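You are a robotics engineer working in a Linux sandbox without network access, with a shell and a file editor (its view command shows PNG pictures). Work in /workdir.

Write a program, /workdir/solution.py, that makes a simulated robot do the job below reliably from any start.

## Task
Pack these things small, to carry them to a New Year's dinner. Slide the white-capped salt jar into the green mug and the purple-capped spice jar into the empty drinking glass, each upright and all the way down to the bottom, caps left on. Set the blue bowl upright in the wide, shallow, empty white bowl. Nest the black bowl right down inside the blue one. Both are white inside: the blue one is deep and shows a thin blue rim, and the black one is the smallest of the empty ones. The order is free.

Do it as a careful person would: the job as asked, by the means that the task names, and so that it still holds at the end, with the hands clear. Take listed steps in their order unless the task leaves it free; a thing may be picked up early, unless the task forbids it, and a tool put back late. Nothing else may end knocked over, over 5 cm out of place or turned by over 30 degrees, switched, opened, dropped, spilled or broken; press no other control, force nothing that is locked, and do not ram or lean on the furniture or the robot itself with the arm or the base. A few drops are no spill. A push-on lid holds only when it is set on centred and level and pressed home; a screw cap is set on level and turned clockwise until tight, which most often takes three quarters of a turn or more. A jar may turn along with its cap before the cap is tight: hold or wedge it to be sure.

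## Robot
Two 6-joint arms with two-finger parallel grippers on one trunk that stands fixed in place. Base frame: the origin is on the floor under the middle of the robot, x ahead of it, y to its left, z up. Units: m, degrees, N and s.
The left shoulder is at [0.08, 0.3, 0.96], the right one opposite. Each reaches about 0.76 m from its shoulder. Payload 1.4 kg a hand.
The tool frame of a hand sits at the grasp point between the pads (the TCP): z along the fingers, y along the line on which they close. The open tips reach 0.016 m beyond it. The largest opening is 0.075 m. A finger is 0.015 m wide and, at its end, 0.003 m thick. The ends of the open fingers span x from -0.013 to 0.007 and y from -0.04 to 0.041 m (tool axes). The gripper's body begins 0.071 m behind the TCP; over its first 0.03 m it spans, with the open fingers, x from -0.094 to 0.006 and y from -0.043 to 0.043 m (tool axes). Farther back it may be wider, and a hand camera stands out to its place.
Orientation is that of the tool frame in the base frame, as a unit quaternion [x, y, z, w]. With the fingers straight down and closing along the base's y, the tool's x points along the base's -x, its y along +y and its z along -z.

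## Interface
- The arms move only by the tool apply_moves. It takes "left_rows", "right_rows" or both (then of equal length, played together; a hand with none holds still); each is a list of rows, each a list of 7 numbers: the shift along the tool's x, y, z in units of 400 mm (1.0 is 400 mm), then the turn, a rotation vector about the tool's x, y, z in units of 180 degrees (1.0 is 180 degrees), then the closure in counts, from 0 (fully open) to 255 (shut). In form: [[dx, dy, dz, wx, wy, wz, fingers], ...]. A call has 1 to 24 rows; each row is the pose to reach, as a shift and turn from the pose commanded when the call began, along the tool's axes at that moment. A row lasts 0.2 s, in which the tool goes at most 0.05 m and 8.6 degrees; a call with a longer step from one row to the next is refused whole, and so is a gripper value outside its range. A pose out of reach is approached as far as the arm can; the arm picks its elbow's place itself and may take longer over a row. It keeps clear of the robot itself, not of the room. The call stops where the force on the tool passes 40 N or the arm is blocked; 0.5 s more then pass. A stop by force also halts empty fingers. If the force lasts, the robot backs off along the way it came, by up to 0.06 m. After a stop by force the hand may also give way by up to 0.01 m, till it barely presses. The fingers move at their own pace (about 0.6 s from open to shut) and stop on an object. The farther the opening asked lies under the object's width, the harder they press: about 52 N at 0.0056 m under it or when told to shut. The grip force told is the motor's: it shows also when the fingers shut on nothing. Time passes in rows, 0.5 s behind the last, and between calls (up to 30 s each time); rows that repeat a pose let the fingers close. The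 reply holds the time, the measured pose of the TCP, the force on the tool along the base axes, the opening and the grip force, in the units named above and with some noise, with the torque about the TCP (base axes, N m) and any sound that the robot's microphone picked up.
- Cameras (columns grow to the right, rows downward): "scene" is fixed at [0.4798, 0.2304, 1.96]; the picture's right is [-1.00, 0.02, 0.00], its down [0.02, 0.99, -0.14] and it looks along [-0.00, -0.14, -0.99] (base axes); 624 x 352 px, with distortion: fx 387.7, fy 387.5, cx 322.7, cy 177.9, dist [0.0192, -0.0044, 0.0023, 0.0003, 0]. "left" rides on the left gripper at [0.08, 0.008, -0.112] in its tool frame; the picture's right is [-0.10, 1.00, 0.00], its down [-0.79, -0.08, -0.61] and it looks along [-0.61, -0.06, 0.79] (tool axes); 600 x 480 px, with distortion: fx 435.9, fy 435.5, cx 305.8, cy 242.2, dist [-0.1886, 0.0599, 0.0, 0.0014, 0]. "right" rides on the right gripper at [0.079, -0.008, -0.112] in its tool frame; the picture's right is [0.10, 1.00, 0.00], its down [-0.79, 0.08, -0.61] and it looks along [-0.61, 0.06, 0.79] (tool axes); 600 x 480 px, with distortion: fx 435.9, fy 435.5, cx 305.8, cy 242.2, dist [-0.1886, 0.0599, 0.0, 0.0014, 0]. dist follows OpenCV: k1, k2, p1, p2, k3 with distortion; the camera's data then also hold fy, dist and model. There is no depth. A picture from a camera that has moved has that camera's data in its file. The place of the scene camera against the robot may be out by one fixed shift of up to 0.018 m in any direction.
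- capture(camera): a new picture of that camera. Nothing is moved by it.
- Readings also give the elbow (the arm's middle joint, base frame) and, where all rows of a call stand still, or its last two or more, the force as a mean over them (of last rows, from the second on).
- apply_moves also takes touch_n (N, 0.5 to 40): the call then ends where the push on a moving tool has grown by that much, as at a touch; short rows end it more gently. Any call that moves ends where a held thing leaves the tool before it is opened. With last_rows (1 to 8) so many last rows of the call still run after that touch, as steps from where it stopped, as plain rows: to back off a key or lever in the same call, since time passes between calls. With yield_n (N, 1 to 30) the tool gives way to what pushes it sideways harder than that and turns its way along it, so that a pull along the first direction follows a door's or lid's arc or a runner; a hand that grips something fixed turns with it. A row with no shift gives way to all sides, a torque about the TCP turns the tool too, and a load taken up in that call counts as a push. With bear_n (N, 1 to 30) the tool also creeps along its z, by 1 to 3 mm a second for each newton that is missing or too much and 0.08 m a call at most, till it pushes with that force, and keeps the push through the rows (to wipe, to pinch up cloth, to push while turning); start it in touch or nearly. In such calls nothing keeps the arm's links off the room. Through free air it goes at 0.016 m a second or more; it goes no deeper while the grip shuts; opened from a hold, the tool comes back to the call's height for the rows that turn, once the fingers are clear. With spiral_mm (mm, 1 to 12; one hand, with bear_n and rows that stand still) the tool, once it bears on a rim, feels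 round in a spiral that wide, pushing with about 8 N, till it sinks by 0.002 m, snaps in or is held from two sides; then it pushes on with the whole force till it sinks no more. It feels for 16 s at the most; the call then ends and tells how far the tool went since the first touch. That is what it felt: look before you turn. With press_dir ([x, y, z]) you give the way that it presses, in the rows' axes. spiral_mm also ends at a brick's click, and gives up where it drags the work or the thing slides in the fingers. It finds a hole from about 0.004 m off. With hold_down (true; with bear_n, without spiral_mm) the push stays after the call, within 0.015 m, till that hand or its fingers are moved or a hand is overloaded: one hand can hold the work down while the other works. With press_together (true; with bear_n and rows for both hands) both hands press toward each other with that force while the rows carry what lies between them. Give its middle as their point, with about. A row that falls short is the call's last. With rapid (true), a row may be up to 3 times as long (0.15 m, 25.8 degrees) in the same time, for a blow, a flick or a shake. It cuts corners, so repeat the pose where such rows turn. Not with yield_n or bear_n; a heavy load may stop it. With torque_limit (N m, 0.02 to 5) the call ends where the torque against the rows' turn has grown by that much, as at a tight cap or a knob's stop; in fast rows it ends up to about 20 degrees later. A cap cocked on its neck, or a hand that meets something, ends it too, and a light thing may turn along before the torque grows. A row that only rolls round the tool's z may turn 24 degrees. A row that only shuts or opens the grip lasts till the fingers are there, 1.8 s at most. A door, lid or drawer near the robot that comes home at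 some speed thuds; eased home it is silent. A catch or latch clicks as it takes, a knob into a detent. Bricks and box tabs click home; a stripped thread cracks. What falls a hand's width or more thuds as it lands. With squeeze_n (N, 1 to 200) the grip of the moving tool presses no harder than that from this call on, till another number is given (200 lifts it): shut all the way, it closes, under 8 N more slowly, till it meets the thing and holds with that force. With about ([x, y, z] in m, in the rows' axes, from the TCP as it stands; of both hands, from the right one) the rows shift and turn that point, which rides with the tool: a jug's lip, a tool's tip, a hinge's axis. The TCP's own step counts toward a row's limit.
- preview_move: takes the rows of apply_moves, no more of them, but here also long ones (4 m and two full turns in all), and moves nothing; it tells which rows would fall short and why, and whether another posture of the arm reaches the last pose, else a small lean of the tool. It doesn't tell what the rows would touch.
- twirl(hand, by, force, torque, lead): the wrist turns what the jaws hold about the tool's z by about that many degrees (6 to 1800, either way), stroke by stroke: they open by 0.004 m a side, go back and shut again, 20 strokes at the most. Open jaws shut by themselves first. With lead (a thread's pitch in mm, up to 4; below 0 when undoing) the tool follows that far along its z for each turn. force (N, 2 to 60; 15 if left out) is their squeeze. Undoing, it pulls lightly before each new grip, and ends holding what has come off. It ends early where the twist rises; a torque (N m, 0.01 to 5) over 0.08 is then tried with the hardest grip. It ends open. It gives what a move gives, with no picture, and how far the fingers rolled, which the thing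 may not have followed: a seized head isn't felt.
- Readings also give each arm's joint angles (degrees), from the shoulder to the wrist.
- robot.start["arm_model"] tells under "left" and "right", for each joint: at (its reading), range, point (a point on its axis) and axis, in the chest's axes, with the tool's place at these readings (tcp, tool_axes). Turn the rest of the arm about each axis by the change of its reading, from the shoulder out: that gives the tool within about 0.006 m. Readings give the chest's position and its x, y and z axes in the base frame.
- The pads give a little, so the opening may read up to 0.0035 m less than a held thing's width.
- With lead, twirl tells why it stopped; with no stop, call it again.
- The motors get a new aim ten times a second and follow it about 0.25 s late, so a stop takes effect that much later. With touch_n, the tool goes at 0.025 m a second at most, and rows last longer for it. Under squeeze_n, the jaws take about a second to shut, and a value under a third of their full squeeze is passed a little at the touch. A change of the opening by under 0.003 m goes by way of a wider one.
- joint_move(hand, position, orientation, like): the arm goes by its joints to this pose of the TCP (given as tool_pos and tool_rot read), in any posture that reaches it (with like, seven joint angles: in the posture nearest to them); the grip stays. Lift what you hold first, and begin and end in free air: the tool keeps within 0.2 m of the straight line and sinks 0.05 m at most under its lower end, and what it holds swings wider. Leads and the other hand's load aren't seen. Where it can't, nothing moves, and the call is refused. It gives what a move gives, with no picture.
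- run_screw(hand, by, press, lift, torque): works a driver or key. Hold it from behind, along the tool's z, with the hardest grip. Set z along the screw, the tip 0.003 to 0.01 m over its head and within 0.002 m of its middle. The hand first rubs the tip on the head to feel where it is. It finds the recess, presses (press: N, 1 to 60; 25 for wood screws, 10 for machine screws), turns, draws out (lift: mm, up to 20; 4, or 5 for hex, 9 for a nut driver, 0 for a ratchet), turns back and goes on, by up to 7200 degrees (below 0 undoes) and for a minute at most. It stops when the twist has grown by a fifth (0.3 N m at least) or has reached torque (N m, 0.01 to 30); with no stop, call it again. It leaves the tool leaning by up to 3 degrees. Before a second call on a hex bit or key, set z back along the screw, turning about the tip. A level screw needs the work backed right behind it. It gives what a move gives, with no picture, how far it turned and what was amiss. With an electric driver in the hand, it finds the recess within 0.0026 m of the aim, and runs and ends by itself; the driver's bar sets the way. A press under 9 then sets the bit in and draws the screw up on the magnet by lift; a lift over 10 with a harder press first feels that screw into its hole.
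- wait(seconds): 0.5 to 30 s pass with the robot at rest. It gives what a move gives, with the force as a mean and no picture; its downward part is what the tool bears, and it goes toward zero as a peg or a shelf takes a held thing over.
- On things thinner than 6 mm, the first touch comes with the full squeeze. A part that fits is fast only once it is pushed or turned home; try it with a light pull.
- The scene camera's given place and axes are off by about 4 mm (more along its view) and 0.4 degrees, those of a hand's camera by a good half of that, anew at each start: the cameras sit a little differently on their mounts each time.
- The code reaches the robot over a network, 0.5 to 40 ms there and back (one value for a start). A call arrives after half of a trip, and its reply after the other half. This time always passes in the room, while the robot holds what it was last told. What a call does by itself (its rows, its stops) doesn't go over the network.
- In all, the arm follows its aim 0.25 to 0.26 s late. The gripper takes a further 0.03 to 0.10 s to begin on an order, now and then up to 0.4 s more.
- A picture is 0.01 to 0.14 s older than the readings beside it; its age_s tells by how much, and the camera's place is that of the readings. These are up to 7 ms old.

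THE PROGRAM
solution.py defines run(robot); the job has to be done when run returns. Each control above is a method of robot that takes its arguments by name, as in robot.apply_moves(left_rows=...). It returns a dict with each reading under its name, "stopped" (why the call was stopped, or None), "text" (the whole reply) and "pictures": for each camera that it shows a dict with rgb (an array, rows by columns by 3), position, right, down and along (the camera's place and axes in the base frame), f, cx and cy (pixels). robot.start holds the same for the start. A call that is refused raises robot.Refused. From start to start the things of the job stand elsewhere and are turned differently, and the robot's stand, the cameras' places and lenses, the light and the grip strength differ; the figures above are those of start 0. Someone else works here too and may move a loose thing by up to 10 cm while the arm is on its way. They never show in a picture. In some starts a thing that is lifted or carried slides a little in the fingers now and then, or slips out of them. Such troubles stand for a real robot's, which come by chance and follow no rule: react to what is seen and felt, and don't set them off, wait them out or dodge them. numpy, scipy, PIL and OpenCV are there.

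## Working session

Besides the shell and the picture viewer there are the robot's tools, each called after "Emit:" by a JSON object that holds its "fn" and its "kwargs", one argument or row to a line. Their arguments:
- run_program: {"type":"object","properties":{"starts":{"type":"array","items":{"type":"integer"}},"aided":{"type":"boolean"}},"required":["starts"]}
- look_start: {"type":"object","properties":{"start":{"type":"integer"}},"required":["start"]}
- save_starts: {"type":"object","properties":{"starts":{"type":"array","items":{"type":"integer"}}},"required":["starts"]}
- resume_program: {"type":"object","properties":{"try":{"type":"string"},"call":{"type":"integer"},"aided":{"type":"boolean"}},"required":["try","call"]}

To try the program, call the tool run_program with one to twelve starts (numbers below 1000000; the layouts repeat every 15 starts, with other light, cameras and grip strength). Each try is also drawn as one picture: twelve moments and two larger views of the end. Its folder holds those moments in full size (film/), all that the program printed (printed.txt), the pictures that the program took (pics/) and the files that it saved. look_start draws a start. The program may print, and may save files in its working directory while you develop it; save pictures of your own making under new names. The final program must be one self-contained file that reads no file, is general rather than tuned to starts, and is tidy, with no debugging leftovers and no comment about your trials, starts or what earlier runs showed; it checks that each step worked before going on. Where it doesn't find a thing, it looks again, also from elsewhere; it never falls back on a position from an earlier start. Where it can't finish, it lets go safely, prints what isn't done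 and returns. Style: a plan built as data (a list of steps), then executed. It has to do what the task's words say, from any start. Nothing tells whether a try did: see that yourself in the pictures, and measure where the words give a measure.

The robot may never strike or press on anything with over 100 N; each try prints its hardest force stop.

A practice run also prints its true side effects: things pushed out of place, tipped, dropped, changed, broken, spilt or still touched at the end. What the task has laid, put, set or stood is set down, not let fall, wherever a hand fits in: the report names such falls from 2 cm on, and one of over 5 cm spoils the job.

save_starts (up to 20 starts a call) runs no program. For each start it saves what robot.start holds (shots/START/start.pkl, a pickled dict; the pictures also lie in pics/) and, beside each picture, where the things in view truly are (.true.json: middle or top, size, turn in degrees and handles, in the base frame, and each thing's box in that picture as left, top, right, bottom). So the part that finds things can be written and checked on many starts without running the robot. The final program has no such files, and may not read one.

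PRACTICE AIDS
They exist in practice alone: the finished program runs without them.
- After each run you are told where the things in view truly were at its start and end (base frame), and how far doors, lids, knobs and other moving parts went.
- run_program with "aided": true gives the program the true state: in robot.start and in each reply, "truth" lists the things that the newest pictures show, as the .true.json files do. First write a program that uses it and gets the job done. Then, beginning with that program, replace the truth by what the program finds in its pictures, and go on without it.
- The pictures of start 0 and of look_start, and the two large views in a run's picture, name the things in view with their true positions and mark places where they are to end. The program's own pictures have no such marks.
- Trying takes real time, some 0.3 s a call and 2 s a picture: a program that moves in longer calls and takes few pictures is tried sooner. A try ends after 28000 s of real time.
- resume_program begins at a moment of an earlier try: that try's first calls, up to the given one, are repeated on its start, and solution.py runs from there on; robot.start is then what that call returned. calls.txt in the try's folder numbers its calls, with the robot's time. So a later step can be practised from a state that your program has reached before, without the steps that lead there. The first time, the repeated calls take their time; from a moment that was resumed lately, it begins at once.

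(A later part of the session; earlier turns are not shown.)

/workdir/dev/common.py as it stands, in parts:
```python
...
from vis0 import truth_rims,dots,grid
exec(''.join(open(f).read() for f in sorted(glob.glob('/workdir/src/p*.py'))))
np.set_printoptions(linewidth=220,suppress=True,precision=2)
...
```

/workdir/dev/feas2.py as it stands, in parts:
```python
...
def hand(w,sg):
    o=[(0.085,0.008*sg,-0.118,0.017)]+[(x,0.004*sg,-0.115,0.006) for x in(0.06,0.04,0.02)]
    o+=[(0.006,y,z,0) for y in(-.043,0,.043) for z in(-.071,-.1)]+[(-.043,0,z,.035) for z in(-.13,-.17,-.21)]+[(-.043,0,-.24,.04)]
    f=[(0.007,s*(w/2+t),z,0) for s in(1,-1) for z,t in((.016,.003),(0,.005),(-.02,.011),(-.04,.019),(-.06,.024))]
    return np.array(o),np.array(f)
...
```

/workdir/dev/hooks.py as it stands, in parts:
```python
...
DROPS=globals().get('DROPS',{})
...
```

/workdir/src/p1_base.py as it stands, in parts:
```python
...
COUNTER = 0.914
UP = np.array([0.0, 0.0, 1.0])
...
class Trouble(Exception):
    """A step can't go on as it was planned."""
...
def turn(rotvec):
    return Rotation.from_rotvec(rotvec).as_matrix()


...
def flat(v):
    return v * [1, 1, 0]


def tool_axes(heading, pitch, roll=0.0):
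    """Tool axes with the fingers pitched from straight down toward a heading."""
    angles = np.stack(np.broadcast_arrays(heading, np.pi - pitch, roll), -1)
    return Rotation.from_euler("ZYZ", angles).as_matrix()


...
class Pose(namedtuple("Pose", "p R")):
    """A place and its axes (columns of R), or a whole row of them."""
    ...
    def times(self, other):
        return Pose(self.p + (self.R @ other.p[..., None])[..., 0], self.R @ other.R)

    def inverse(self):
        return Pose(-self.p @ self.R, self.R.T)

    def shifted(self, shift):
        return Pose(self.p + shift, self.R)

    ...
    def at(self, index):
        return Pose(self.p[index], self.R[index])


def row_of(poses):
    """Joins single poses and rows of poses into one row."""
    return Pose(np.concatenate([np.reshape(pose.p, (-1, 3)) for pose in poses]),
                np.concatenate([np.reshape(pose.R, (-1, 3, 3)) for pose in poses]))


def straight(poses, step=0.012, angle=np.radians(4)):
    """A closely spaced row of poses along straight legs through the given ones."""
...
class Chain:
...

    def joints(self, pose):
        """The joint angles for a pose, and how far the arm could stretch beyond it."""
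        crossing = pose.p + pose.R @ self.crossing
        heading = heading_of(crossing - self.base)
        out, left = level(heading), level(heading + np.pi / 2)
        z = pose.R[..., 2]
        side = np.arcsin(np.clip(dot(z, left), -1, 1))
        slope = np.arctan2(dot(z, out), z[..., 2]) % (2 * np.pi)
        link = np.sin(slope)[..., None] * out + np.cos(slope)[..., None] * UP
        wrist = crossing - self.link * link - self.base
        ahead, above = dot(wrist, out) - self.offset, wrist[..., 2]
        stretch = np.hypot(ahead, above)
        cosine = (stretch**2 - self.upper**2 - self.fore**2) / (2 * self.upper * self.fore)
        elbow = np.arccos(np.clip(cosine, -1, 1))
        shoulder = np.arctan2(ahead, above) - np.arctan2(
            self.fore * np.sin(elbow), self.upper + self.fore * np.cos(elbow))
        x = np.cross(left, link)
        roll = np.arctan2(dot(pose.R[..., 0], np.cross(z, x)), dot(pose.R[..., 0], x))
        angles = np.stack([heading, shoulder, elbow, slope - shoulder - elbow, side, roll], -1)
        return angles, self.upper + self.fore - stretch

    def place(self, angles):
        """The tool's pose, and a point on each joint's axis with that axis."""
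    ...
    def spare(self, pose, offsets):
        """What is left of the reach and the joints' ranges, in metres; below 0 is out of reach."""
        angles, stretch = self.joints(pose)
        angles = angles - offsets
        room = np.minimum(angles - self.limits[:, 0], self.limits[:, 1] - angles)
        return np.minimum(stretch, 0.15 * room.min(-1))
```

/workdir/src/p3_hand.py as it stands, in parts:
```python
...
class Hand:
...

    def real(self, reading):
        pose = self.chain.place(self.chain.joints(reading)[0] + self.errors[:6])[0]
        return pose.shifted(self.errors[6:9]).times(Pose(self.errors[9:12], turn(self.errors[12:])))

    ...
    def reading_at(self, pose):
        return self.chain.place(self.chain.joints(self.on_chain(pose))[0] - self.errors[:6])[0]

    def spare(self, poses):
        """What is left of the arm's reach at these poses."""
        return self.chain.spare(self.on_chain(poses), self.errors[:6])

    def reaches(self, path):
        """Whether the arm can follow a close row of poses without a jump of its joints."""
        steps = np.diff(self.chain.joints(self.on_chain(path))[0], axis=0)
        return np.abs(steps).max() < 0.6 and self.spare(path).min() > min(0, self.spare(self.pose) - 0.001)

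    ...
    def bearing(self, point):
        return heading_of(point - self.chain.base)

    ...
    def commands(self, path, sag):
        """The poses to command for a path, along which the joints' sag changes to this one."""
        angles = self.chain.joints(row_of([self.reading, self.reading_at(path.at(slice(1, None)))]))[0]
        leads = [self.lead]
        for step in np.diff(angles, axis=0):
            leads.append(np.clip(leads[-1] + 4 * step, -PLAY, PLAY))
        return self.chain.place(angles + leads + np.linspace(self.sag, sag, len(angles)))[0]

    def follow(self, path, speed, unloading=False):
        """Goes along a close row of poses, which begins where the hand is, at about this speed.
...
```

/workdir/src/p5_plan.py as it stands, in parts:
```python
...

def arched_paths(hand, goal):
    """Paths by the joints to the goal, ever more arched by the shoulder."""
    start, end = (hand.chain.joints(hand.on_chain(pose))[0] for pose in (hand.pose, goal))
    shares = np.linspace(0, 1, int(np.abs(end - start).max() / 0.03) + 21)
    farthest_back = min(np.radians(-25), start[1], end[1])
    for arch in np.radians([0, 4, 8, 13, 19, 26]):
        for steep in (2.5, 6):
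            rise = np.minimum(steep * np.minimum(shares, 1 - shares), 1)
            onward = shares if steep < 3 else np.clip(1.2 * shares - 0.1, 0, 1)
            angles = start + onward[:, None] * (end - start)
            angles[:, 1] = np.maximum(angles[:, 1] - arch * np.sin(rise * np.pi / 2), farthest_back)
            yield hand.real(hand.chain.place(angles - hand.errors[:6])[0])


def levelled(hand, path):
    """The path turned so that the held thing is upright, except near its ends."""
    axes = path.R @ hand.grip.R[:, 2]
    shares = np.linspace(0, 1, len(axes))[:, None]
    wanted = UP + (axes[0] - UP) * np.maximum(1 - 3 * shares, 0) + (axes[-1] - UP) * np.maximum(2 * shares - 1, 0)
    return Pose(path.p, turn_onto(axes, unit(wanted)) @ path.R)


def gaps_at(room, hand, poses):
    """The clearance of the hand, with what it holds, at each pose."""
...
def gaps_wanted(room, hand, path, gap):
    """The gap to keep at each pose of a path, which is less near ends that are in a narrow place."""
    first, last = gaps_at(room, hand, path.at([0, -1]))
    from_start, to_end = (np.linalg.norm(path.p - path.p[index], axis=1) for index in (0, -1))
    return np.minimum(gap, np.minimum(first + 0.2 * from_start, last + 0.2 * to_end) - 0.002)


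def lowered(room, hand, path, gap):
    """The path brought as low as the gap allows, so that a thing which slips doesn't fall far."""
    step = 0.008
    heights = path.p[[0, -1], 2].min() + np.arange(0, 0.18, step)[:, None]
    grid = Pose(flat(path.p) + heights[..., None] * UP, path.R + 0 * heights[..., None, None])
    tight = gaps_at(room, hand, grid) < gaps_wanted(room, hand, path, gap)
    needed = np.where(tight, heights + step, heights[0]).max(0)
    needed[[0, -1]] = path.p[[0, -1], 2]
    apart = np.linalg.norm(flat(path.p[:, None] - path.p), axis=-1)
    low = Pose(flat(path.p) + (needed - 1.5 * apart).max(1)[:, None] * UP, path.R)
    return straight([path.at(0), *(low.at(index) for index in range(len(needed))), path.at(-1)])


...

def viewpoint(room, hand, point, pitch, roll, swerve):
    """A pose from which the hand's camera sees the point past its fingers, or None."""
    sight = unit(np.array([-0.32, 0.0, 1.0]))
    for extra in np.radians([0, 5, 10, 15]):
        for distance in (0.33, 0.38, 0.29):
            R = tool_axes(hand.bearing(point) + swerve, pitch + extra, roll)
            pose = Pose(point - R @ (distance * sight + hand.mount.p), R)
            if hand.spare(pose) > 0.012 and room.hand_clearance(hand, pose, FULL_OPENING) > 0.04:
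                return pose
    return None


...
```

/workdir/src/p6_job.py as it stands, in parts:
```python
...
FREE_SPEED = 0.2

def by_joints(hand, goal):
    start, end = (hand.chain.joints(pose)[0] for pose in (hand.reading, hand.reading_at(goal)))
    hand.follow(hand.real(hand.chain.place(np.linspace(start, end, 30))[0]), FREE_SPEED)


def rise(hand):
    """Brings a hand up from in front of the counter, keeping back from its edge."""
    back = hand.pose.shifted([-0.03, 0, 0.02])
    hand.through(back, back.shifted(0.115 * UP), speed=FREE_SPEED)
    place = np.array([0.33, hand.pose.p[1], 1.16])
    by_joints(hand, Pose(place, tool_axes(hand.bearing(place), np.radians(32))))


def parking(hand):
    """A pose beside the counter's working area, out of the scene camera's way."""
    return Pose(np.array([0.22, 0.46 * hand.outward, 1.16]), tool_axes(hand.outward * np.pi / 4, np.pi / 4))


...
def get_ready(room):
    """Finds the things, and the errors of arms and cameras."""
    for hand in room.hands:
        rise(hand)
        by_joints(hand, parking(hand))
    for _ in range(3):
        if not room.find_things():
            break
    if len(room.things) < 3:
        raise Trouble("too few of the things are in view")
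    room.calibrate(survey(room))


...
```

View /workdir/view/m.png

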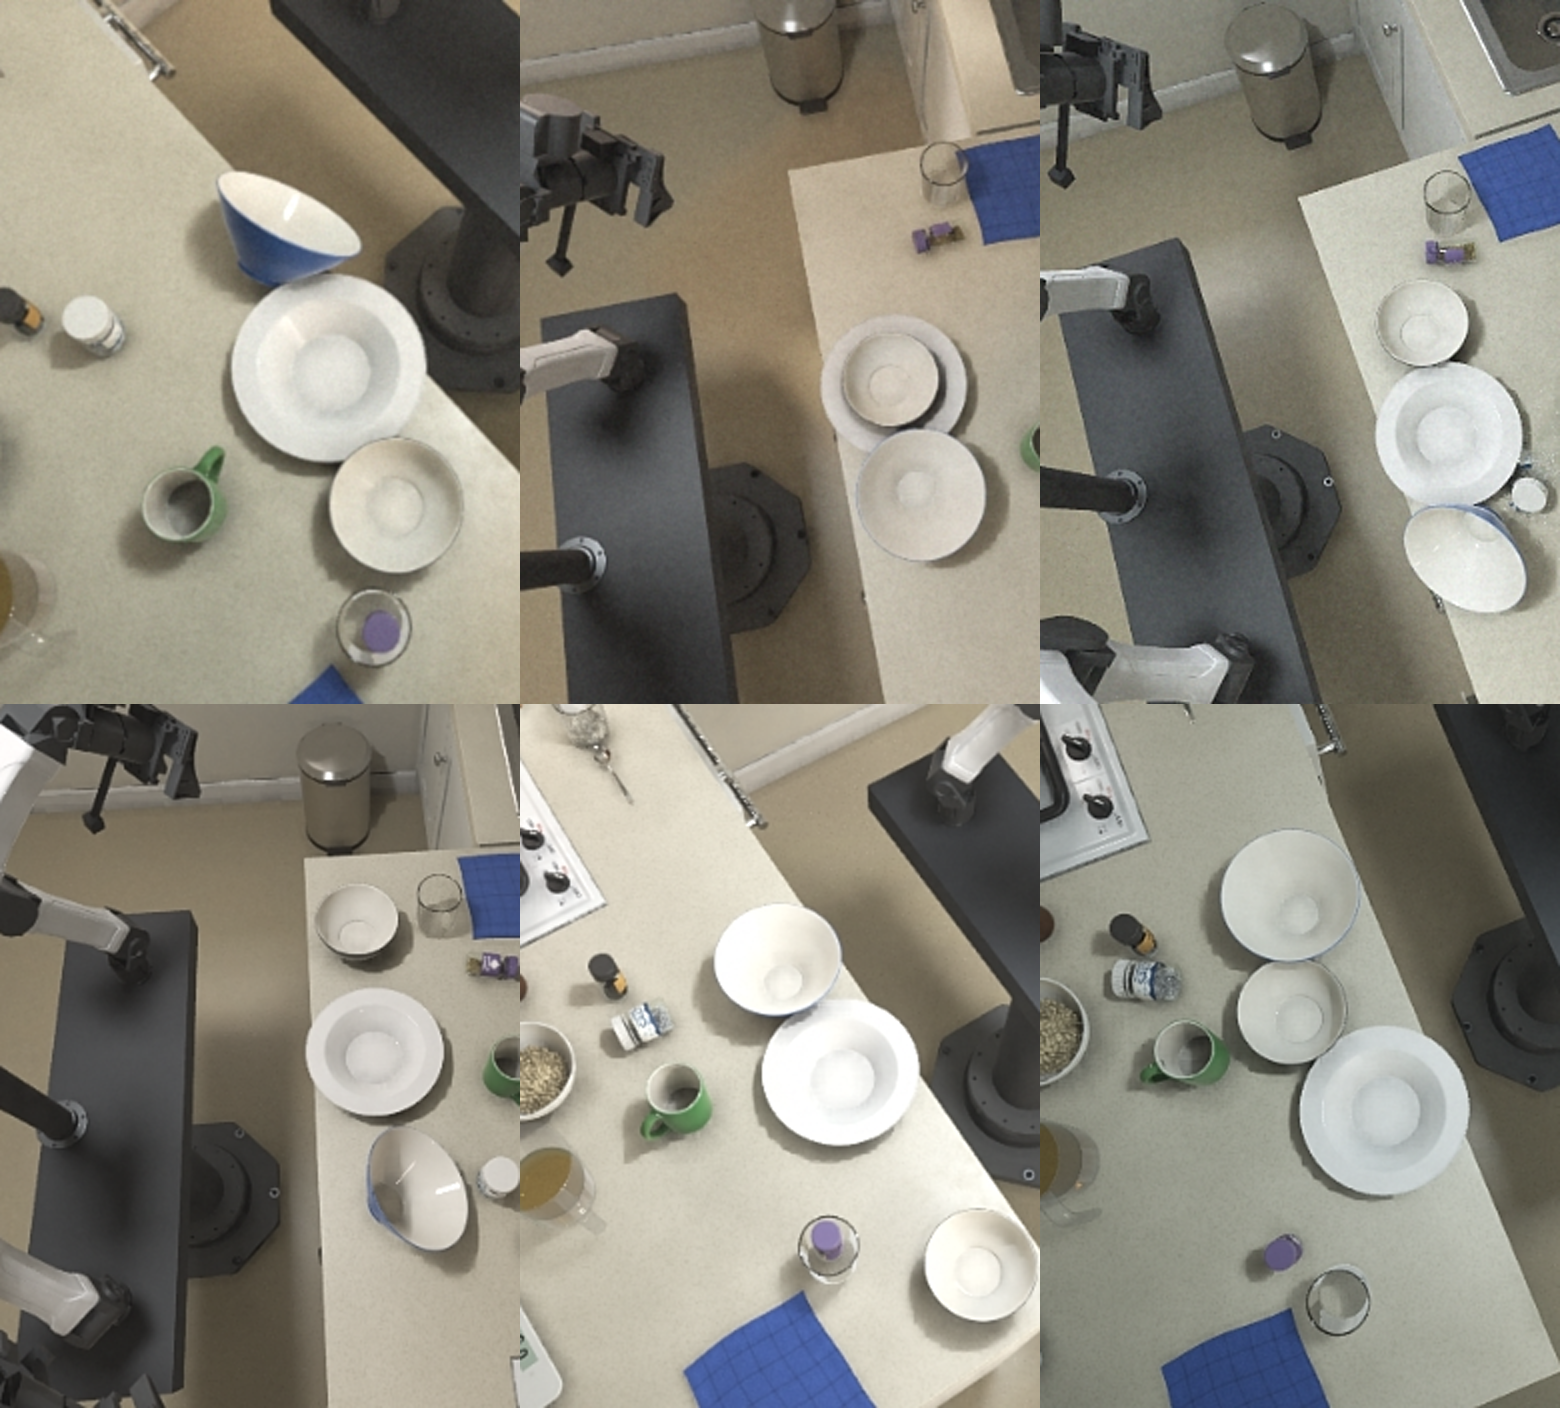

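```bash
cd /workdir && for s in 15 16 17 18 19 21; do echo "-- $s"; grep -h "MOVE\|route foot\|DROP\|step_back" runs/012_start$s/debug.txt | grep -v "test drop" | cut -c1-150; done; echo; grep -h "route foot" runs/011_start*/debug.txt | cut -c1-100; cat dev/t_route.py dev/t_plan.py
```

```text
-- 15
MOVE spice left merit 22 pitch 54.0 glass [0.64 0.34 0.93]
    route foot z [ 33.  81. 120. 143. 154. 163. 161. 143. 117.] tilt [ 2.  6.  9. 12. 12. 13. 13. 11.  8.]
    route foot z [ 33.  81. 120. 143. 154. 163. 161. 143. 117.] tilt [ 2.  6.  9. 12. 12. 13. 13. 11.  8.]
== DROP spice at [ 641.  322. 1076.]
MOVE salt left merit 0 pitch 78.0 mug [0.72 0.1  0.92]
MOVE black left merit 15 pitch 46.0 blue [ 0.5  -0.17  0.93]
    route foot z [ 37.  40.  64.  70.  70.  71. 105. 116. 110.] tilt [ 8.  5.  2.  0.  1.  4.  5.  8. 10.]
== DROP black at [536. 244. 981.]
MOVE blue right merit 25 pitch 31.0 white [0.49 0.08 0.92]
    route foot z [31. 33. 36. 39. 72. 72. 72. 72. 72. 72.] tilt [7. 5. 3. 1. 0. 0. 0. 0. 0. 0.]
== DROP blue at [512. -55. 984.]
-- 16
MOVE spice left merit 20 pitch 72.0 glass [0.67 0.51 0.93]
    route foot z [ 25.  25.  25.  25.  25.  52. 101. 122. 122.] tilt [2. 1. 1. 0. 0. 1. 3. 5. 7.]
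== DROP spice at [712. 421. 977.]
MOVE salt right merit 4 pitch 78.0 mug [0.73 0.03 0.92]
    route foot z [ 25.  74. 116. 143. 157. 171. 171. 152. 121.] tilt [ 1.  4.  9. 12. 13. 15. 16. 15. 14.]
== DROP salt at [684. -73. 987.]
MOVE black left merit 23 pitch 46.0 blue [ 0.51 -0.07  0.93]
    route foot z [ 30.  35.  61.  72.  72.  72.  80. 112. 112.] tilt [8. 5. 3. 0. 0. 0. 0. 0. 0.]
== DROP black at [579. 112. 992.]
MOVE blue left merit 6 pitch 53.0 white [0.52 0.17 0.92]
    route foot z [33. 37. 41. 68. 92. 92. 84. 84. 74.] tilt [7. 5. 2. 0. 0. 0. 0. 0. 0.]
== DROP blue at [522.  -7. 961.]
-- 17
MOVE spice left merit 25 pitch 69.0 glass [0.64 0.26 0.93]
    route foot z [ 26.  50.  58.  81. 109. 114. 114. 114. 117.] tilt [1. 1. 0. 0. 0. 0. 0. 0. 0.]
== DROP spice at [690. 183. 979.]
MOVE salt right merit 8 pitch 66.0 mug [ 0.74 -0.15  0.92]
    route foot z [ 35. 279. 319. 337. 354. 370. 385. 395. 189.] tilt [ 8. 32. 35. 35. 36. 37. 38. 39. 20.]
== DROP salt at [ 636. -206. 1293.]
MOVE black right merit 10 pitch 46.0 blue [ 0.53 -0.38  0.93]
    route foot z [ 41.  49.  82.  71.  76.  84. 108. 108.] tilt [8. 6. 3. 1. 0. 0. 0. 0.]
== DROP black at [542.  69. 985.]
MOVE blue right merit 25 pitch 31.0 white [ 0.5  -0.11  0.92]
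    route foot z [ 19.  26.  54. 100. 111. 111. 111. 103.  71.  75.] tilt [30. 22. 11.  1.  0.  0.  0.  0.  0.  0.]
== DROP blue at [ 522. -231.  977.]
-- 18
MOVE spice left merit 22 pitch 54.0 glass [0.64 0.34 0.93]
    route foot z [ 32.  78. 116. 138. 147. 157. 157. 142. 121.] tilt [ 2.  5.  8.  9. 10. 12. 13. 13. 12.]
== DROP spice at [ 666.  240. 1025.]
MOVE salt right merit 8 pitch 75.0 mug [0.73 0.02 0.92]
    route foot z [ 32.  32.  32.  46.  82. 112. 120. 121. 122. 120.] tilt [ 1.  1.  1.  0.  0.  2.  5.  8. 11. 14.]
== step_back Trouble('the right arm was stopped: stopped in row 8 (right hand): the held thing left the tool; the commanded pose is now the measured o
MOVE black left merit -50 pitch 46.0 blue [ 0.48 -0.29  0.93]
MOVE blue right merit 25 pitch 31.0 white [0.51 0.07 0.92]
    route foot z [33. 37. 41. 46. 46. 54. 70. 70. 70. 74.] tilt [9. 7. 3. 0. 0. 0. 0. 0. 0. 0.]
== DROP blue at [ 508. -189.  953.]
-- 19
MOVE spice left merit 13 pitch 57.0 glass [0.65 0.27 0.93]
    route foot z [ 28.  71. 107. 134. 149. 157. 165. 167. 157. 139. 117.] tilt [ 2.  5.  8.  9. 10. 10. 11. 10.  9.  7.  4.]
    route foot z [ 28.  71. 107. 134. 149. 157. 165. 167. 157. 139. 117.] tilt [ 2.  5.  8.  9. 10. 10. 11. 10.  9.  7.  4.]
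== DROP spice at [ 647.  261. 1056.]
MOVE salt right merit 5 pitch 69.0 mug [ 0.72 -0.03  0.92]
== step_back Trouble('the salt jar has moved')
MOVE salt right merit 5 pitch 69.0 mug [ 0.72 -0.03  0.92]
    route foot z [ 34. 210. 238. 253. 270. 288. 309. 325. 163.] tilt [ 1. 17. 20. 21. 23. 25. 28. 31. 18.]
== DROP salt at [ 648. -173. 1139.]
MOVE black left merit -13 pitch 46.0 blue [ 0.5  -0.21  0.93]
MOVE blue right merit 25 pitch 31.0 white [0.5  0.05 0.92]
    route foot z [29. 33. 38. 58. 74. 74. 74. 74.] tilt [9. 6. 2. 0. 0. 0. 0. 0.]
== DROP blue at [ 516. -139.  953.]
-- 21
MOVE spice left merit 21 pitch 60.0 glass [0.64 0.4  0.93]
    route foot z [ 34.  34.  34.  61.  92. 114. 122. 122. 117.] tilt [2. 1. 1. 0. 0. 0. 0. 0. 0.]
== DROP spice at [ 683.  315. 1000.]
MOVE salt left merit 8 pitch 72.0 mug [0.71 0.02 0.92]
    route foot z [ 24.  68.  90. 111. 118. 119. 119. 120. 121.] tilt [5. 4. 2. 0. 0. 1. 3. 5. 7.]
== DROP salt at [669. -82. 994.]
MOVE black left merit 13 pitch 46.0 blue [ 0.51 -0.16  0.93]
    route foot z [ 31.  96.  69.  71.  71.  73.  59. 112. 115.] tilt [ 7.  6.  3.  0.  0.  3.  5.  7. 10.]
== DROP black at [553.  22. 941.]
MOVE blue left merit 25 pitch 53.0 white [0.49 0.19 0.92]
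    route foot z [29. 53. 92. 96. 96. 96. 96. 96. 72.] tilt [8. 6. 3. 0. 0. 0. 0. 0. 0.]
== DROP blue at [ 511. -130.  956.]

    route foot z [ 35.  74.  96. 116. 119. 125. 125. 125. 118.] tilt [ 2.  2.  3.  5.  6.  8.  9. 11
    route foot z [ 91.  92. 102. 116. 116. 124. 124. 125. 125. 117. 117.] tilt [ 4.  4.  5.  6.  7. 
    route foot z [31. 35. 39. 43. 43. 75. 75. 75. 75.] tilt [8. 6. 3. 0. 0. 0. 0. 0. 0.]
    route foot z [60. 61. 64. 68. 69. 69. 69. 69. 69. 69.] tilt [6. 5. 3. 1. 0. 0. 0. 0. 0. 0.]
    route foot z [ 31.  33.  37.  78. 112. 120. 120. 120. 119.] tilt [8. 6. 3. 0. 0. 0. 0. 0. 0.]
    route foot z [32. 32. 32. 32. 32. 32. 32. 32. 50.] tilt [1. 1. 0. 0. 0. 0. 0. 0. 0.]
    route foot z [26. 26. 26. 26. 26. 26. 26. 27. 45.] tilt [1. 0. 0. 0. 0. 0. 0. 0. 0.]
    route foot z [ 38.  38.  46.  89. 126. 126. 126. 119. 127.] tilt [1. 0. 0. 0. 0. 1. 3. 5. 7.]
    route foot z [146. 136. 128. 120. 122. 128. 128. 128. 128. 122. 120.] tilt [12. 12. 12. 12. 12. 
    route foot z [116. 116. 116. 116. 116. 117. 117. 118. 119. 119. 120. 120.] tilt [8. 8. 8. 8. 8. 
    route foot z [117. 117. 117. 117. 117. 118. 119. 119. 120. 120.] tilt [11. 11. 11. 10. 10. 10.  
    route foot z [ 35.  38.  65.  93. 114. 123. 123. 123. 119.] tilt [ 6.  5.  4.  4.  5.  6.  7.  9
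    route foot z [ 97. 102. 114. 121. 121. 122. 122. 122. 123.] tilt [ 5.  5.  5.  6.  7.  8.  9. 10
    route foot z [31. 35. 39. 44. 45. 53. 69. 69. 69. 75.] tilt [10.  7.  4.  0.  0.  0.  0.  0.  0.
    route foot z [59. 59. 63. 69. 69. 69. 69. 69. 69. 69. 75.] tilt [2. 1. 1. 0. 0. 0. 0. 0. 0. 0. 0
    route foot z [ 31.  34.  44.  89. 121. 121. 121. 121. 121.] tilt [8. 6. 3. 0. 0. 0. 0. 0. 0.]
    route foot z [122. 119. 119. 119. 119. 119. 119. 119. 119. 119.] tilt [0. 0. 0. 0. 0. 0. 0. 0. 0
    route foot z [32. 32. 32. 32. 32. 32. 32. 32. 50.] tilt [2. 1. 0. 0. 0. 0. 0. 0. 0.]
    route foot z [30. 30. 30. 30. 30. 30. 30. 31. 50.] tilt [0. 0. 0. 0. 0. 0. 0. 0. 0.]
    route foot z [ 32.  32.  32.  32.  32.  41.  72. 121. 122.] tilt [1. 1. 0. 0. 0. 2. 4. 5. 7.]
    route foot z [ 85. 105. 109. 121. 125. 125. 125. 126. 126. 127.] tilt [3. 2. 1. 0. 0. 0. 2. 4. 6
    route foot z [ 30.  62.  78.  86.  78. 110. 118. 118. 118.] tilt [1. 1. 0. 0. 0. 1. 2. 3. 4.]
    route foot z [ 84.  93. 111. 116. 116. 116. 116. 116. 117. 117.] tilt [0. 0. 0. 0. 0. 0. 1. 2. 3
    route foot z [35. 37. 39. 41. 73. 73. 73. 73. 73.] tilt [4. 2. 1. 0. 0. 0. 0. 0. 0.]
    route foot z [77. 75. 75. 75. 75. 75. 75. 75. 75. 75.] tilt [2. 1. 1. 0. 0. 0. 0. 0. 0. 0.]
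    route foot z [ 33.  35.  68.  96. 123. 123. 123. 123. 123. 123.] tilt [9. 7. 4. 1. 0. 0. 0. 0. 0
    route foot z [125. 119. 119. 119. 119. 119. 119. 119. 119. 119. 119.] tilt [1. 1. 1. 0. 0. 0. 0.
    route foot z [ 30.  30.  32.  63.  94. 118. 118. 118. 117.] tilt [2. 1. 1. 0. 0. 0. 0. 0. 0.]
    route foot z [ 91.  95. 111. 115. 115. 115. 115. 115. 115. 117.] tilt [1. 1. 0. 0. 0. 0. 0. 0. 0
    route foot z [27. 29. 33. 36. 43. 68. 68. 68. 68.] tilt [7. 5. 2. 0. 0. 0. 0. 0. 0.]
    route foot z [73. 73. 73. 73. 73. 73. 73. 73. 73. 73. 75.] tilt [1. 0. 0. 0. 0. 0. 0. 0. 0. 0. 0
    route foot z [ 33.  35.  59.  96. 122. 122. 122. 122. 119.] tilt [8. 5. 2. 0. 0. 0. 0. 0. 0.]
    route foot z [124. 120. 120. 119. 119. 119. 119. 119. 119. 119. 119.] tilt [1. 1. 0. 0. 0. 0. 0.
    route foot z [ 30.  75. 115. 145. 161. 169. 178. 180. 169. 147. 121.] tilt [ 1.  5.  8. 10. 12. 
    route foot z [ 30.  75. 115. 145. 161. 169. 178. 180. 169. 147. 121.] tilt [ 1.  5.  8. 10. 12. 
    route foot z [ 32.  32.  32.  32.  59.  99. 120. 120. 120.] tilt [1. 1. 0. 0. 0. 0. 0. 0. 0.]
    route foot z [ 73.  91. 108. 116. 121. 121. 121. 121. 121.] tilt [1. 1. 0. 0. 0. 0. 0. 0. 0.]
    route foot z [37. 39. 41. 66. 75. 75. 75. 75. 75. 74.] tilt [4. 3. 1. 0. 0. 0. 0. 0. 0. 0.]
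    route foot z [75. 74. 74. 74. 73. 73. 73. 73. 73. 73.] tilt [0. 0. 0. 0. 0. 0. 0. 0. 0. 0.]
    route foot z [ 31.  33.  60.  63.  87. 119. 119. 119. 114.] tilt [7. 4. 2. 0. 0. 0. 0. 0. 0.]
    route foot z [125. 114. 114. 114. 114. 114. 114. 114. 114. 114. 114.] tilt [2. 1. 1. 0. 0. 0. 0.
    route foot z [ 25.  38.  64.  89. 113. 121. 122. 123. 124.] tilt [ 2.  1.  1.  0.  0.  2.  5.  9
    route foot z [ 84.  93. 111. 116. 124. 116. 120. 125. 119.] tilt [ 1.  1.  0.  0.  0.  3.  7. 10
    route foot z [ 29.  29.  29.  29.  64. 104. 117. 117. 118.] tilt [1. 1. 0. 0. 0. 1. 2. 3. 4.]
    route foot z [ 79.  94. 111. 119. 119. 119. 119. 119. 119. 119.] tilt [0. 0. 0. 0. 0. 0. 1. 2. 3
    route foot z [35. 37. 40. 59. 75. 75. 75. 75. 75.] tilt [6. 4. 2. 0. 0. 0. 0. 0. 0.]
    route foot z [67. 67. 68. 69. 69. 69. 69. 69. 74.] tilt [1. 1. 0. 0. 0. 0. 0. 0. 0.]
    route foot z [ 29.  32.  36.  39.  87. 119. 119. 119. 118.] tilt [9. 6. 2. 0. 0. 0. 0. 0. 0.]
    route foot z [ 30.  74. 101. 120. 121. 121. 121. 121. 121.] tilt [9. 7. 4. 0. 0. 0. 0. 0. 0.]
    route foot z [117. 117. 118. 118. 118. 118. 118. 118. 118. 118.] tilt [1. 0. 0. 0. 0. 0. 0. 0. 0
    route foot z [35. 35. 35. 35. 35. 35. 35. 35. 50.] tilt [0. 0. 0. 0. 0. 0. 0. 0. 0.]
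    route foot z [32. 32. 32. 32. 32. 32. 32. 32. 41.] tilt [0. 0. 0. 0. 0. 0. 0. 0. 0.]
    route foot z [ 34.  35.  45.  89. 132. 148. 157. 150.] tilt [ 0.  1.  3.  4.  6.  8. 10. 12.]
    route foot z [176. 162. 159. 159. 151. 151. 143. 127. 119.] tilt [11. 11. 12. 12. 12. 13. 13. 14
    route foot z [ 34.  41.  45.  76. 107. 121. 121. 121. 121.] tilt [6. 4. 2. 0. 0. 1. 2. 3. 4.]
    route foot z [ 93. 105. 117. 117. 117. 117. 117. 118.] tilt [1. 1. 0. 0. 0. 1. 2. 3.]
    route foot z [37. 39. 41. 43. 75. 75. 75. 75. 74.] tilt [5. 3. 1. 0. 0. 0. 0. 0. 0.]
    route foot z [78. 74. 74. 74. 74. 74. 74. 74. 74. 74. 74.] tilt [1. 1. 0. 0. 0. 0. 0. 0. 0. 0. 0
    route foot z [ 29.  32.  43.  87. 119. 119. 119. 119.] tilt [9. 6. 2. 0. 0. 0. 0. 0.]
    route foot z [116. 119. 120. 120. 120. 120. 121. 122. 124. 125. 118.] tilt [ 2.  2.  1.  0.  0. 
    route foot z [ 29.  29.  29.  35.  73. 110. 118. 127. 120.] tilt [ 1.  1.  0.  0.  0.  3.  6. 10
    route foot z [ 91.  91. 104. 118. 123. 123. 124. 124. 125. 126. 120.] tilt [ 1.  1.  0.  0.  0. 
    route foot z [ 37.  57.  62.  82. 110. 118. 118. 118. 118.] tilt [1. 0. 0. 0. 0. 0. 0. 0. 0.]
    route foot z [ 77.  95. 110. 117. 117. 117. 117. 117. 117. 117.] tilt [1. 0. 0. 0. 0. 0. 0. 0. 0
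    route foot z [37. 40. 43. 47. 47. 71. 71. 71. 71. 75.] tilt [8. 6. 3. 0. 0. 0. 0. 0. 0. 0.]
    route foot z [68. 68. 76. 76. 68. 68. 68. 68. 68. 76. 75.] tilt [1. 0. 0. 0. 0. 0. 0. 0. 0. 0. 0
    route foot z [ 34.  37.  41.  64. 102. 116. 116. 124. 124.] tilt [9. 6. 3. 0. 0. 0. 0. 0. 0.]
    route foot z [120. 120. 119. 119. 119. 119. 119. 119. 119.] tilt [1. 0. 0. 0. 0. 0. 0. 0. 0.]
exec(open('/workdir/dev/t_plan.py').read().split("if __name__")[0])
for s in map(int,sys.argv[1:]):
    r=world(s); print('--',s)
    for a,b in(('spice','glass'),('blue','white'),('black','blue'),('salt','mug')):
        for leg in range(2):
            t=r.things[a]; m=next_move(r,t,r.things[b]); h=m.hand
            if m.merit<ENOUGH: print(a,'no way',m.merit); break
            w=way_down(r,h,m.hold,t,None,True).poses; h.reading=w.at(1); h.opening=GRASPS[a].widths[0]; h.held=t; h.grip=m.hold.inverse(); t.pose=h.pose.times(h.grip)
            w2=way_down(r,h,m.hold,Thing.standing(a,m.foot),m.container).poses; t0=time.time()
            try:
                p=route(r,h,w2.at(0),0.02); T=p.times(h.grip); k=max(len(T.p)//8,1)
                print(a,round(m.merit*1e3),'z',((T.p[::k,2]-COUNTER)*1e3).round(),'tilt',np.degrees(np.arccos(T.R[::k,2,2].clip(-1,1))).round(),f'{time.time()-t0:.1f}s')
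            except Trouble as e: print(a,e)
            h.held=None; r.things[a]=Thing.standing(a,m.foot)
            if m.container: break
exec(open('/workdir/dev/common.py').read())
def world(s):
    S=shot(s); r=Room(Stub(S))
    for k,(c,_) in truth_rims(S['truth']).items(): r.things[k]=Thing.standing(k,[c[0],c[1],COUNTER])
    m=[t for t in S['truth'] if t['name']=='mug'][0]; r.handle=Thing.standing('handle',r.things['mug'].foot+0.06*level(np.radians(m['yaw'])))
    r.things['pepper']=Thing.standing('pepper',r.things['salt'].foot+[.06,-.075,0]); r.edge=r.things['salt'].foot[0]-0.265
    r.bowl_places=[copy(r.things[k]) for k in('blue','black')]; return r
def pitch(h): return np.degrees(np.arccos(-h.R[2,2]))
if __name__=='__main__':
  for s in map(int,sys.argv[1:]):
    r=world(s); o=''; t0=time.time()
    for a,b in(('spice','glass'),('blue','white'),('black','blue'),('salt','mug')):
        for leg in range(2):
            t=r.things[a]; m=next_move(r,t,r.things[b]); o+=f" | {a} {m.hand.side[0]} {m.merit*1e3:.0f}"+(f" p{pitch(m.hold):.0f} h{hang(t,m.hold,m.container)*1e3:.0f}" if t.is_jar else '')+('' if m.container else f' via{m.foot[:2]}')
            r.things[a]=Thing.standing(a,m.foot)
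            if m.container: break
    print(s,o,f'{time.time()-t0:.0f}s',flush=True)
```

```bash
cd /workdir && rm -rf dev/src_bak2 && cp -r src dev/src_bak2
python3 - <<'E'
import re
def sub(f,a,b,n=1):
    s=open(f).read(); assert s.count(a)>=1,(f,a); open(f,'w').write(s.replace(a,b) if n==0 else s.replace(a,b,n))
def between(f,a,b,new):
    s=open(f).read(); i=s.index(a); j=s.index(b,i); open(f,'w').write(s[:i]+new+s[j:])
f='src/p3_hand.py'
between(f,"    def real(self, reading):","    def spare(self, poses):",'''    def pose_at(self, angles):
        """The real pose at which the joints read these angles."""
        pose = self.chain.place(angles + self.errors[:6])[0]
        return pose.shifted(self.errors[6:9]).times(Pose(self.errors[9:12], turn(self.errors[12:])))

    def real(self, reading):
        return self.pose_at(self.chain.joints(reading)[0])

    def on_chain(self, pose):
        """A real pose without the errors of base and hand."""
        return pose.shifted(-self.errors[6:9]).times(Pose(self.errors[9:12], turn(self.errors[12:])).inverse())

    def angles(self, pose):
        """What the joints read at a real pose."""
        return self.chain.joints(self.on_chain(pose))[0] - self.errors[:6]

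    def path_by_joints(self, goal):
        start, end = self.angles(self.pose), self.angles(goal)
        return self.pose_at(np.linspace(start, end, int(np.abs(end - start).max() / 0.03) + 21))

''')
sub(f,"steps = np.diff(self.chain.joints(self.on_chain(path))[0], axis=0)","steps = np.diff(self.angles(path), axis=0)")
sub(f,"angles = self.chain.joints(row_of([self.reading, self.reading_at(path.at(slice(1, None)))]))[0]","angles = self.angles(row_of([self.pose, path.at(slice(1, None))]))")
f='src/p5_plan.py'
between(f,"def arched_paths(","def levelled(","")
between(f,"def lowered(","def viewpoint(",'''def arched(room, hand, path, gap):
    """The path raised by the shoulder as far as the gap demands.

    A held thing is also brought down that far, so that it doesn't fall deep if it slips.
    """
    angles = hand.angles(path)
    least, most = hand.chain.limits[:, 0] + 0.03, hand.chain.limits[:, 1] - 0.03
    least[1] = np.radians(-25)

    def raised(arches):
        return hand.pose_at(np.clip(angles + arches[..., None] * [0, -1, 0, 1, 0, 0],
                                    np.minimum(least, angles), np.maximum(most, angles)))

    step = np.radians(0.7)
    arches = step * np.arange(-16 if hand.held else 0, 38)[:, None]
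    grid = raised(arches)
    tight = gaps_at(room, hand, grid) < gaps_wanted(room, hand, path, gap + 0.002)
    tight |= (arches < 0) & (grid.p[..., 2] < path.p[[0, -1], 2].min() - 0.005)
    needed = np.where(tight, arches + step, arches[0]).max(0)
    needed[[0, -1]] = 0
    apart = np.linalg.norm(flat(path.p[:, None] - path.p), axis=-1)
    poses = raised((needed - 3 * apart).max(1))
    return straight([path.at(0), *(poses.at(index) for index in range(len(needed))), path.at(-1)])


def route(room, hand, goal, gap):
    """A path to the goal within the arm's reach that keeps the gap, or nearly."""
    plain = hand.path_by_joints(goal)
    for base in filter(hand.reaches, [levelled(hand, plain), plain] if hand.held else [plain]):
        path = arched(room, hand, base, gap)
        lack = np.max(gaps_wanted(room, hand, path, gap) - gaps_at(room, hand, path))
        if hand.reaches(path) and lack < gap / 2:
            return path
    raise Trouble(f"the {hand.side} arm finds no clear way")


''')
f='src/p6_job.py'
between(f,"def by_joints(","def rise(","")
sub(f,"    by_joints(hand, Pose(place, tool_axes(hand.bearing(place), np.radians(32))))","    hand.follow(hand.path_by_joints(Pose(place, tool_axes(hand.bearing(place), np.radians(32)))), FREE_SPEED)")
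sub(f,"        by_joints(hand, parking(hand))","        hand.follow(hand.path_by_joints(parking(hand)), FREE_SPEED)")
E
cat > dev/ed.py <<'E'
def sub(f,a,b,n=1):
    f='/workdir/src/'+f if '/' not in f else f
    s=open(f).read(); assert s.count(a)>=1,(f,a); open(f,'w').write(s.replace(a,b) if n==0 else s.replace(a,b,n))
def between(f,a,b,new):
    f='/workdir/src/'+f if '/' not in f else f
    s=open(f).read(); i=s.index(a); j=s.index(b,i) if b else len(s); open(f,'w').write(s[:i]+new+s[j:])
P1,P2,P3,P4,P5,P6='p1_base.py','p2_vision.py','p3_hand.py','p4_room.py','p5_plan.py','p6_job.py'
E
grep -n "reading_at" src/*.py dev/hooks.py; (python3 dev/t_route.py 0 1 2 3 4 5 6 > /tmp/a.txt & python3 dev/t_route.py 7 8 9 10 11 12 13 14 > /tmp/b.txt; wait); cat /tmp/a.txt /tmp/b.txt | grep -v "^blue\|^black" | sed 's/\. / /g; s/  */ /g'
```

```text
-- 0
spice 21 z [ 33 67 98 115 117 119 117 120.] tilt [ 3 2 1 0 0 3 7 10.] 0.1s
salt 22 z [33 30 33 29 32 32 29 41 50.] tilt [0 0 0 0 0 0 0 0 0.] 0.1s
salt 22 z [ 33 29 60 103 116 120 123 121.] tilt [0 0 0 0 0 2 4 6.] 0.1s
-- 1
spice 22 z [ 33 31 31 33 32 67 114 119 120.] tilt [ 0 0 0 0 0 3 6 9 12.] 0.1s
salt 11 z [ 33 43 71 99 118 122 120 124 124 123.] tilt [ 3 2 1 0 0 1 4 7 10 13.] 0.1s
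-- 2
spice 25 z [ 33 52 64 99 116 117 115 116 117.] tilt [0 0 0 0 0 0 0 0 0.] 0.1s
salt 20 z [ 33 33 39 71 103 118 119 120 125.] tilt [0 0 0 0 0 1 3 5 7.] 0.1s
-- 3
spice 21 z [ 33 37 67 96 112 116 117 120 121.] tilt [ 5 4 2 0 0 2 5 8 11.] 0.1s
salt 14 z [33 30 33 29 31 32 29 39 50.] tilt [0 0 0 0 0 0 0 0 0.] 0.1s
salt the right arm finds no clear way
-- 4
spice 12 z [ 33 73 102 113 115 116 117 118 119.] tilt [3 3 2 0 0 0 2 3 4.] 0.1s
salt 18 z [ 33 28 30 54 92 119 121 123.] tilt [ 0 0 0 0 0 4 8 12.] 0.1s
-- 5
spice 21 z [ 33 65 67 69 82 108 116 119.] tilt [0 0 0 0 0 1 2 3.] 0.1s
salt 8 z [33 31 32 29 32 32 30 36 49.] tilt [0 0 0 0 0 0 0 0 0.] 0.1s
salt 8 z [ 33 30 32 33 71 114 132 138 143.] tilt [ 0 0 0 0 0 1 4 8 12.] 0.1s
-- 6
spice 18 z [ 33 30 36 70 103 117 118 117 119.] tilt [5 4 2 0 0 1 2 3 4.] 0.1s
salt 14 z [ 33 32 58 84 107 118 118 122 123 120.] tilt [ 0 0 0 0 0 2 5 8 12 14.] 0.1s
-- 7
spice 24 z [ 33 30 29 30 62 101 117 115 115.] tilt [0 0 0 0 0 0 0 0 0.] 0.1s
salt 18 z [ 33 29 38 67 96 113 119 121 121.] tilt [ 0 0 0 0 0 2 5 9 12.] 0.1s
-- 8
spice 23 z [ 33 29 31 31 72 113 116 119 120.] tilt [0 0 0 0 0 1 2 3 4.] 0.1s
salt 8 z [33 31 32 28 31 31 32 42.] tilt [0 0 0 0 0 0 0 0.] 0.1s
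salt the right arm finds no clear way
-- 9
spice 22 z [ 33 64 68 73 107 117 115 116 116.] tilt [0 0 0 0 0 0 0 0 0.] 0.1s
salt 14 z [ 33 33 33 33 53 93 119 120 125.] tilt [ 0 0 0 0 0 2 5 9 12.] 0.1s
-- 10
spice 24 z [ 33 61 80 110 118 116 117 117 116.] tilt [0 0 0 0 0 0 0 0 0.] 0.1s
salt 14 z [33 32 31 29 31 31 29 29 40.] tilt [0 0 0 0 0 0 0 0 0.] 0.1s
salt the right arm finds no clear way
-- 11
spice 22 z [ 33 30 29 29 29 72 113 118 115.] tilt [3 2 1 0 0 0 0 0 0.] 0.1s
salt 12 z [ 33 29 33 45 83 113 123 122 126 120.] tilt [ 3 4 5 6 7 8 10 11 13 14.] 0.1s
-- 12
spice 21 z [ 33 64 91 115 118 118 119 119 119.] tilt [3 2 1 0 0 1 3 5 7.] 0.1s
salt 12 z [33 30 31 31 28 32 29 41.] tilt [0 0 0 0 0 0 0 0.] 0.1s
salt the right arm finds no clear way
-- 13
spice 24 z [ 33 31 32 63 99 116 118 117 117.] tilt [3 2 1 0 0 0 0 0 0.] 0.1s
salt 19 z [ 33 31 55 79 103 118 119 120 123 123.] tilt [ 0 0 0 0 0 1 4 7 10 13.] 0.1s
-- 14
spice no way -0.0004294045879310593
salt no way -0.0007007516248440648
```

```bash
cd /workdir && cat > dev/x5.py <<'E'
src=open('/workdir/dev/t_route.py').read().replace("except Trouble as e: print(a,e)","""except Trouble as e:
                plain=h.path_by_joints(w2.at(0))
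                for base in (levelled(h,plain),plain):
                    p=arched(r,h,base,0.02); T=p.times(h.grip)
                    print(a,h.reaches(base),h.reaches(p),'spare',(h.spare(p).min()*1e3).round(1),np.abs(np.diff(h.angles(p),axis=0)).max().round(2)); print(' lack',((gaps_wanted(r,h,p,0.02)-gaps_at(r,h,p))*1e3).round()[::2]); print(' z',((T.p[:,2]-COUNTER)*1e3).round()[::2]); print(np.degrees(h.angles(p.at([0,-1]))))""")
exec(src)
E
python3 dev/x5.py 3 12 | grep -v "^blue\|^black\|^spice" | sed 's/\. / /g; s/  */ /g'
```

```text
-- 3
salt 14 z [33 30 33 29 31 32 29 39 50.] tilt [0 0 0 0 0 0 0 0 0.] 0.1s
salt True True spare 29.5 0.06
 lack [-13 7 27 33 11 19 30 13 -3 -17 -30 -30 -30 -30 -30 -30 -30 -30 -30 -30 -30 -30 -30 -30 -30 -30 -30 -30 -30 -30 -28 -26 -24 -21 -12 -5 -4 -3 -6 -2 -3 -6 -3.
 -6 -3 -2 -2.]
 z [ 33 15 -2 -19 -35 -21 -3 15 30 43 56 69 83 96 110 125 138 140 141 140 138 136 131 126 119 111 102 92 81 68 55 55 54 62 76 90 101 105 110 114 118 122 121.
 124 123 121 120.]
[[ -4.82 -21.27 134.51 -14.24 0.01 -0 ]
 [ 22.89 49.18 38.97 -1.09 9.66 -1.06]]
salt True True spare 29.5 0.06
 lack [-13 7 27 33 11 20 32 13 -3 -16 -30 -30 -30 -30 -30 -30 -30 -30 -30 -30 -30 -30 -30 -30 -30 -30 -30 -30 -30 -30 -19 -17 -16 -20 -11 -4 -4 -4 -5 -3 -3 -6 -3.
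 -5 -3 -2 -2.]
 z [ 33 15 -2 -19 -35 -21 -4 14 29 42 55 68 82 96 110 124 138 140 140 140 139 136 132 126 120 112 104 94 83 71 58 57 57 64 77 91 102 106 111 115 119 123 121.
 125 123 121 120.]
[[ -4.82 -21.27 134.51 -14.24 0.01 -0 ]
 [ 22.89 49.18 38.97 -1.09 9.66 -1.06]]
-- 12
salt 12 z [33 30 31 31 28 32 29 41.] tilt [0 0 0 0 0 0 0 0.] 0.1s
salt True True spare 20.2 0.07
 lack [-13 9 30 30 21 33 18 2 -11 -25 -30 -30 -30 -30 -30 -30 -30 -30 -30 -30 -30 -30 -30 -30 -30 -30 -30 -30 -30 -30 -24 -23 -21 -20 -18 -25 -16 -8 -4 -5 -3 -5 -3.
 -6 -3 -7 -5 -2 -2.]
 z [ 33 14 -4 -22 -25 -8 10 25 37 50 63 76 90 103 117 133 136 137 137 136 134 131 127 121 115 107 99 89 79 68 56 55 55 54 54 61 74 86 98 111 115 119 118.
 122 121 125 123 121 120.]
[[ -9.15 -19.84 136.78 -20.93 0 -0 ]
 [ 15.34 52.19 32.17 3.81 19.42 -1.46]]
salt True True spare 20.2 0.07
 lack [-13 9 30 30 21 34 18 2 -12 -25 -30 -30 -30 -30 -30 -30 -30 -30 -30 -30 -30 -30 -30 -30 -30 -30 -30 -30 -30 -30 -18 -17 -16 -15 -13 -20 -17 -9 -5 -5 -3 -5 -3.
 -6 -3 -7 -4 -2 -2.]
 z [ 33 14 -4 -22 -25 -8 10 25 37 50 63 77 90 104 118 133 135 137 137 136 134 131 127 122 115 108 100 90 80 69 57 57 56 56 55 62 74 87 99 111 116 120 119.
 123 121 125 123 121 120.]
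[[ -9.15 -19.84 136.78 -20.93 0 -0 ]
 [ 15.34 52.19 32.17 3.81 19.42 -1.46]]
```

```bash
cd /workdir && python3 - <<'E'
exec(open('dev/ed.py').read())
sub(P1,'''    def joints(self, pose):
        """The joint angles for a pose, and how far the arm could stretch beyond it."""''','''    def joints(self, pose, bend=0.0):
        """The joint angles for a pose, and how far the arm could stretch beyond it.

        The elbow keeps at least this bend, even if the tool falls short for it.
        """''')
sub(P1,"elbow = np.arccos(np.clip(cosine, -1, 1))","elbow = np.arccos(np.clip(cosine, -1, np.cos(bend)))")
sub(P3,'''    def angles(self, pose):
        """What the joints read at a real pose."""
        return self.chain.joints(self.on_chain(pose))[0] - self.errors[:6]
''','''    def angles(self, pose, bend=0.0):
        """What the joints read at a real pose."""
        return self.chain.joints(self.on_chain(pose), bend)[0] - self.errors[:6]
''')
between(P5,"def arched(","def viewpoint(",'''def arched(room, hand, path, gap):
    """The path raised as far as the gap demands, and drawn in where the arm wouldn't reach.

    A held thing is also brought down that far, so that it doesn't fall deep if it slips.
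    """
    ends = hand.angles(path.at([0, -1]))
    bend = min(ends[:, 2].min() + hand.errors[2], np.radians(35))
    least = np.minimum(hand.chain.limits[:, 0] + 0.04, ends.min(0))
    most = np.maximum(hand.chain.limits[:, 1] - 0.04, ends.max(0))

    def at_heights(heights):
        poses = Pose(flat(path.p) + heights[..., None] * UP, path.R + 0 * heights[..., None, None])
        return hand.pose_at(np.clip(hand.angles(poses, bend), least, most))

    step, own = 0.008, path.p[:, 2]
    heights = (own[[0, -1]].min() + 0 * own if hand.held else own) + np.arange(0, 0.2, step)[:, None]
    tight = gaps_at(room, hand, at_heights(heights)) < gaps_wanted(room, hand, path, gap + 0.002)
    needed = np.where(tight, heights + step, heights[0]).max(0)
    needed[[0, -1]] = own[[0, -1]]
    apart = np.linalg.norm(flat(path.p[:, None] - path.p), axis=-1)
    poses = at_heights((needed - 1.5 * apart).max(1))
    return straight([path.at(0), *(poses.at(index) for index in range(len(own))), path.at(-1)])


def route(room, hand, goal, gap):
    """A path to the goal within the arm's reach that keeps the gap, or nearly."""
    plain = hand.path_by_joints(goal)
    for base in [levelled(hand, plain), plain] if hand.held else [plain]:
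        path = arched(room, hand, base, gap)
        lack = np.max(gaps_wanted(room, hand, path, gap) - gaps_at(room, hand, path))
        if hand.reaches(path) and lack < gap / 2:
            return path
    raise Trouble(f"the {hand.side} arm finds no clear way")


''')
E
(python3 dev/x5.py 0 1 2 3 4 5 6 > /tmp/a.txt & python3 dev/x5.py 7 8 9 10 11 12 13 14 > /tmp/b.txt; wait); cat /tmp/a.txt /tmp/b.txt | sed 's/\. / /g; s/  */ /g' | awk '/^--/{printf "\n%s",$2;next} /tilt/{split($0,a,"[][]"); n=split(a[2],z," "); m=0; for(i=1;i<=n;i++) if(z[i]+0>m) m=z[i]+0; n=split(a[4],z," "); t=0; for(i=1;i<=n;i++) if(z[i]+0>t) t=z[i]+0; printf " | %s %s z%d t%d",$1,$2,m,t; next} {print}'
```

```text
0 | spice 21 z120 t12 | blue 25 z67 t0 | black 25 z123 t0 | salt 22 z50 t0 | salt 22 z122 t8
1 | spice 22 z123 t12 | blue 25 z67 t0 | black 25 z123 t0 | salt 11 z121 t12
2 | spice 25 z121 t0 | blue 25 z74 t0 | black 23 z125 t9 | salt 20 z123 t7
3 | spice 21 z122 t10 | blue 25 z74 t0 | black 25 z123 t0 | salt 14 z50 t0 | salt 14 z124 t11
4 | spice 12 z121 t4 | blue 25 z67 t0 | black 25 z123 t0 | salt 18 z124 t12
5 | spice 21 z122 t4 | blue 25 z74 t0 | black 25 z123 t0 | salt 8 z43 t0 | salt 8 z137 t12
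6 | spice 18 z121 t5 | blue 25 z74 t0 | black 25 z123 t0 | salt 14 z125 t13
7 | spice 24 z121 t0 | blue 25 z74 t0 | black 25 z123 t0 | salt 18 z124 t12
8 | spice 23 z122 t4 | blue 25 z67 t0 | black 25 z123 t0 | salt 8 z33 t0 | salt 8 z124 t11
9 | spice 22 z121 t0 | blue 25 z74 t0 | black 23 z126 t10 | salt 14 z124 t12
10 | spice 24 z121 t0 | blue 25 z67 t0 | black 23 z126 t10 | salt 14 z33 t0 | salt 14 z123 t6
11 | spice 22 z121 t3 | blue 25 z67 t0 | black 25 z123 t0 | salt 12 z123 t14
12 | spice 21 z121 t7 | blue 25 z74 t0 | black 23 z126 t10 | salt 12 z33 t0 | salt 12 z123 t8
13 | spice 24 z120 t3 | blue 25 z67 t0 | black 25 z123 t0 | salt 19 z124 t12
14spice no way -0.0004294045879310593
 | blue 25 z74 t0 | black 23 z126 t9salt no way -0.0007007516248440648
```

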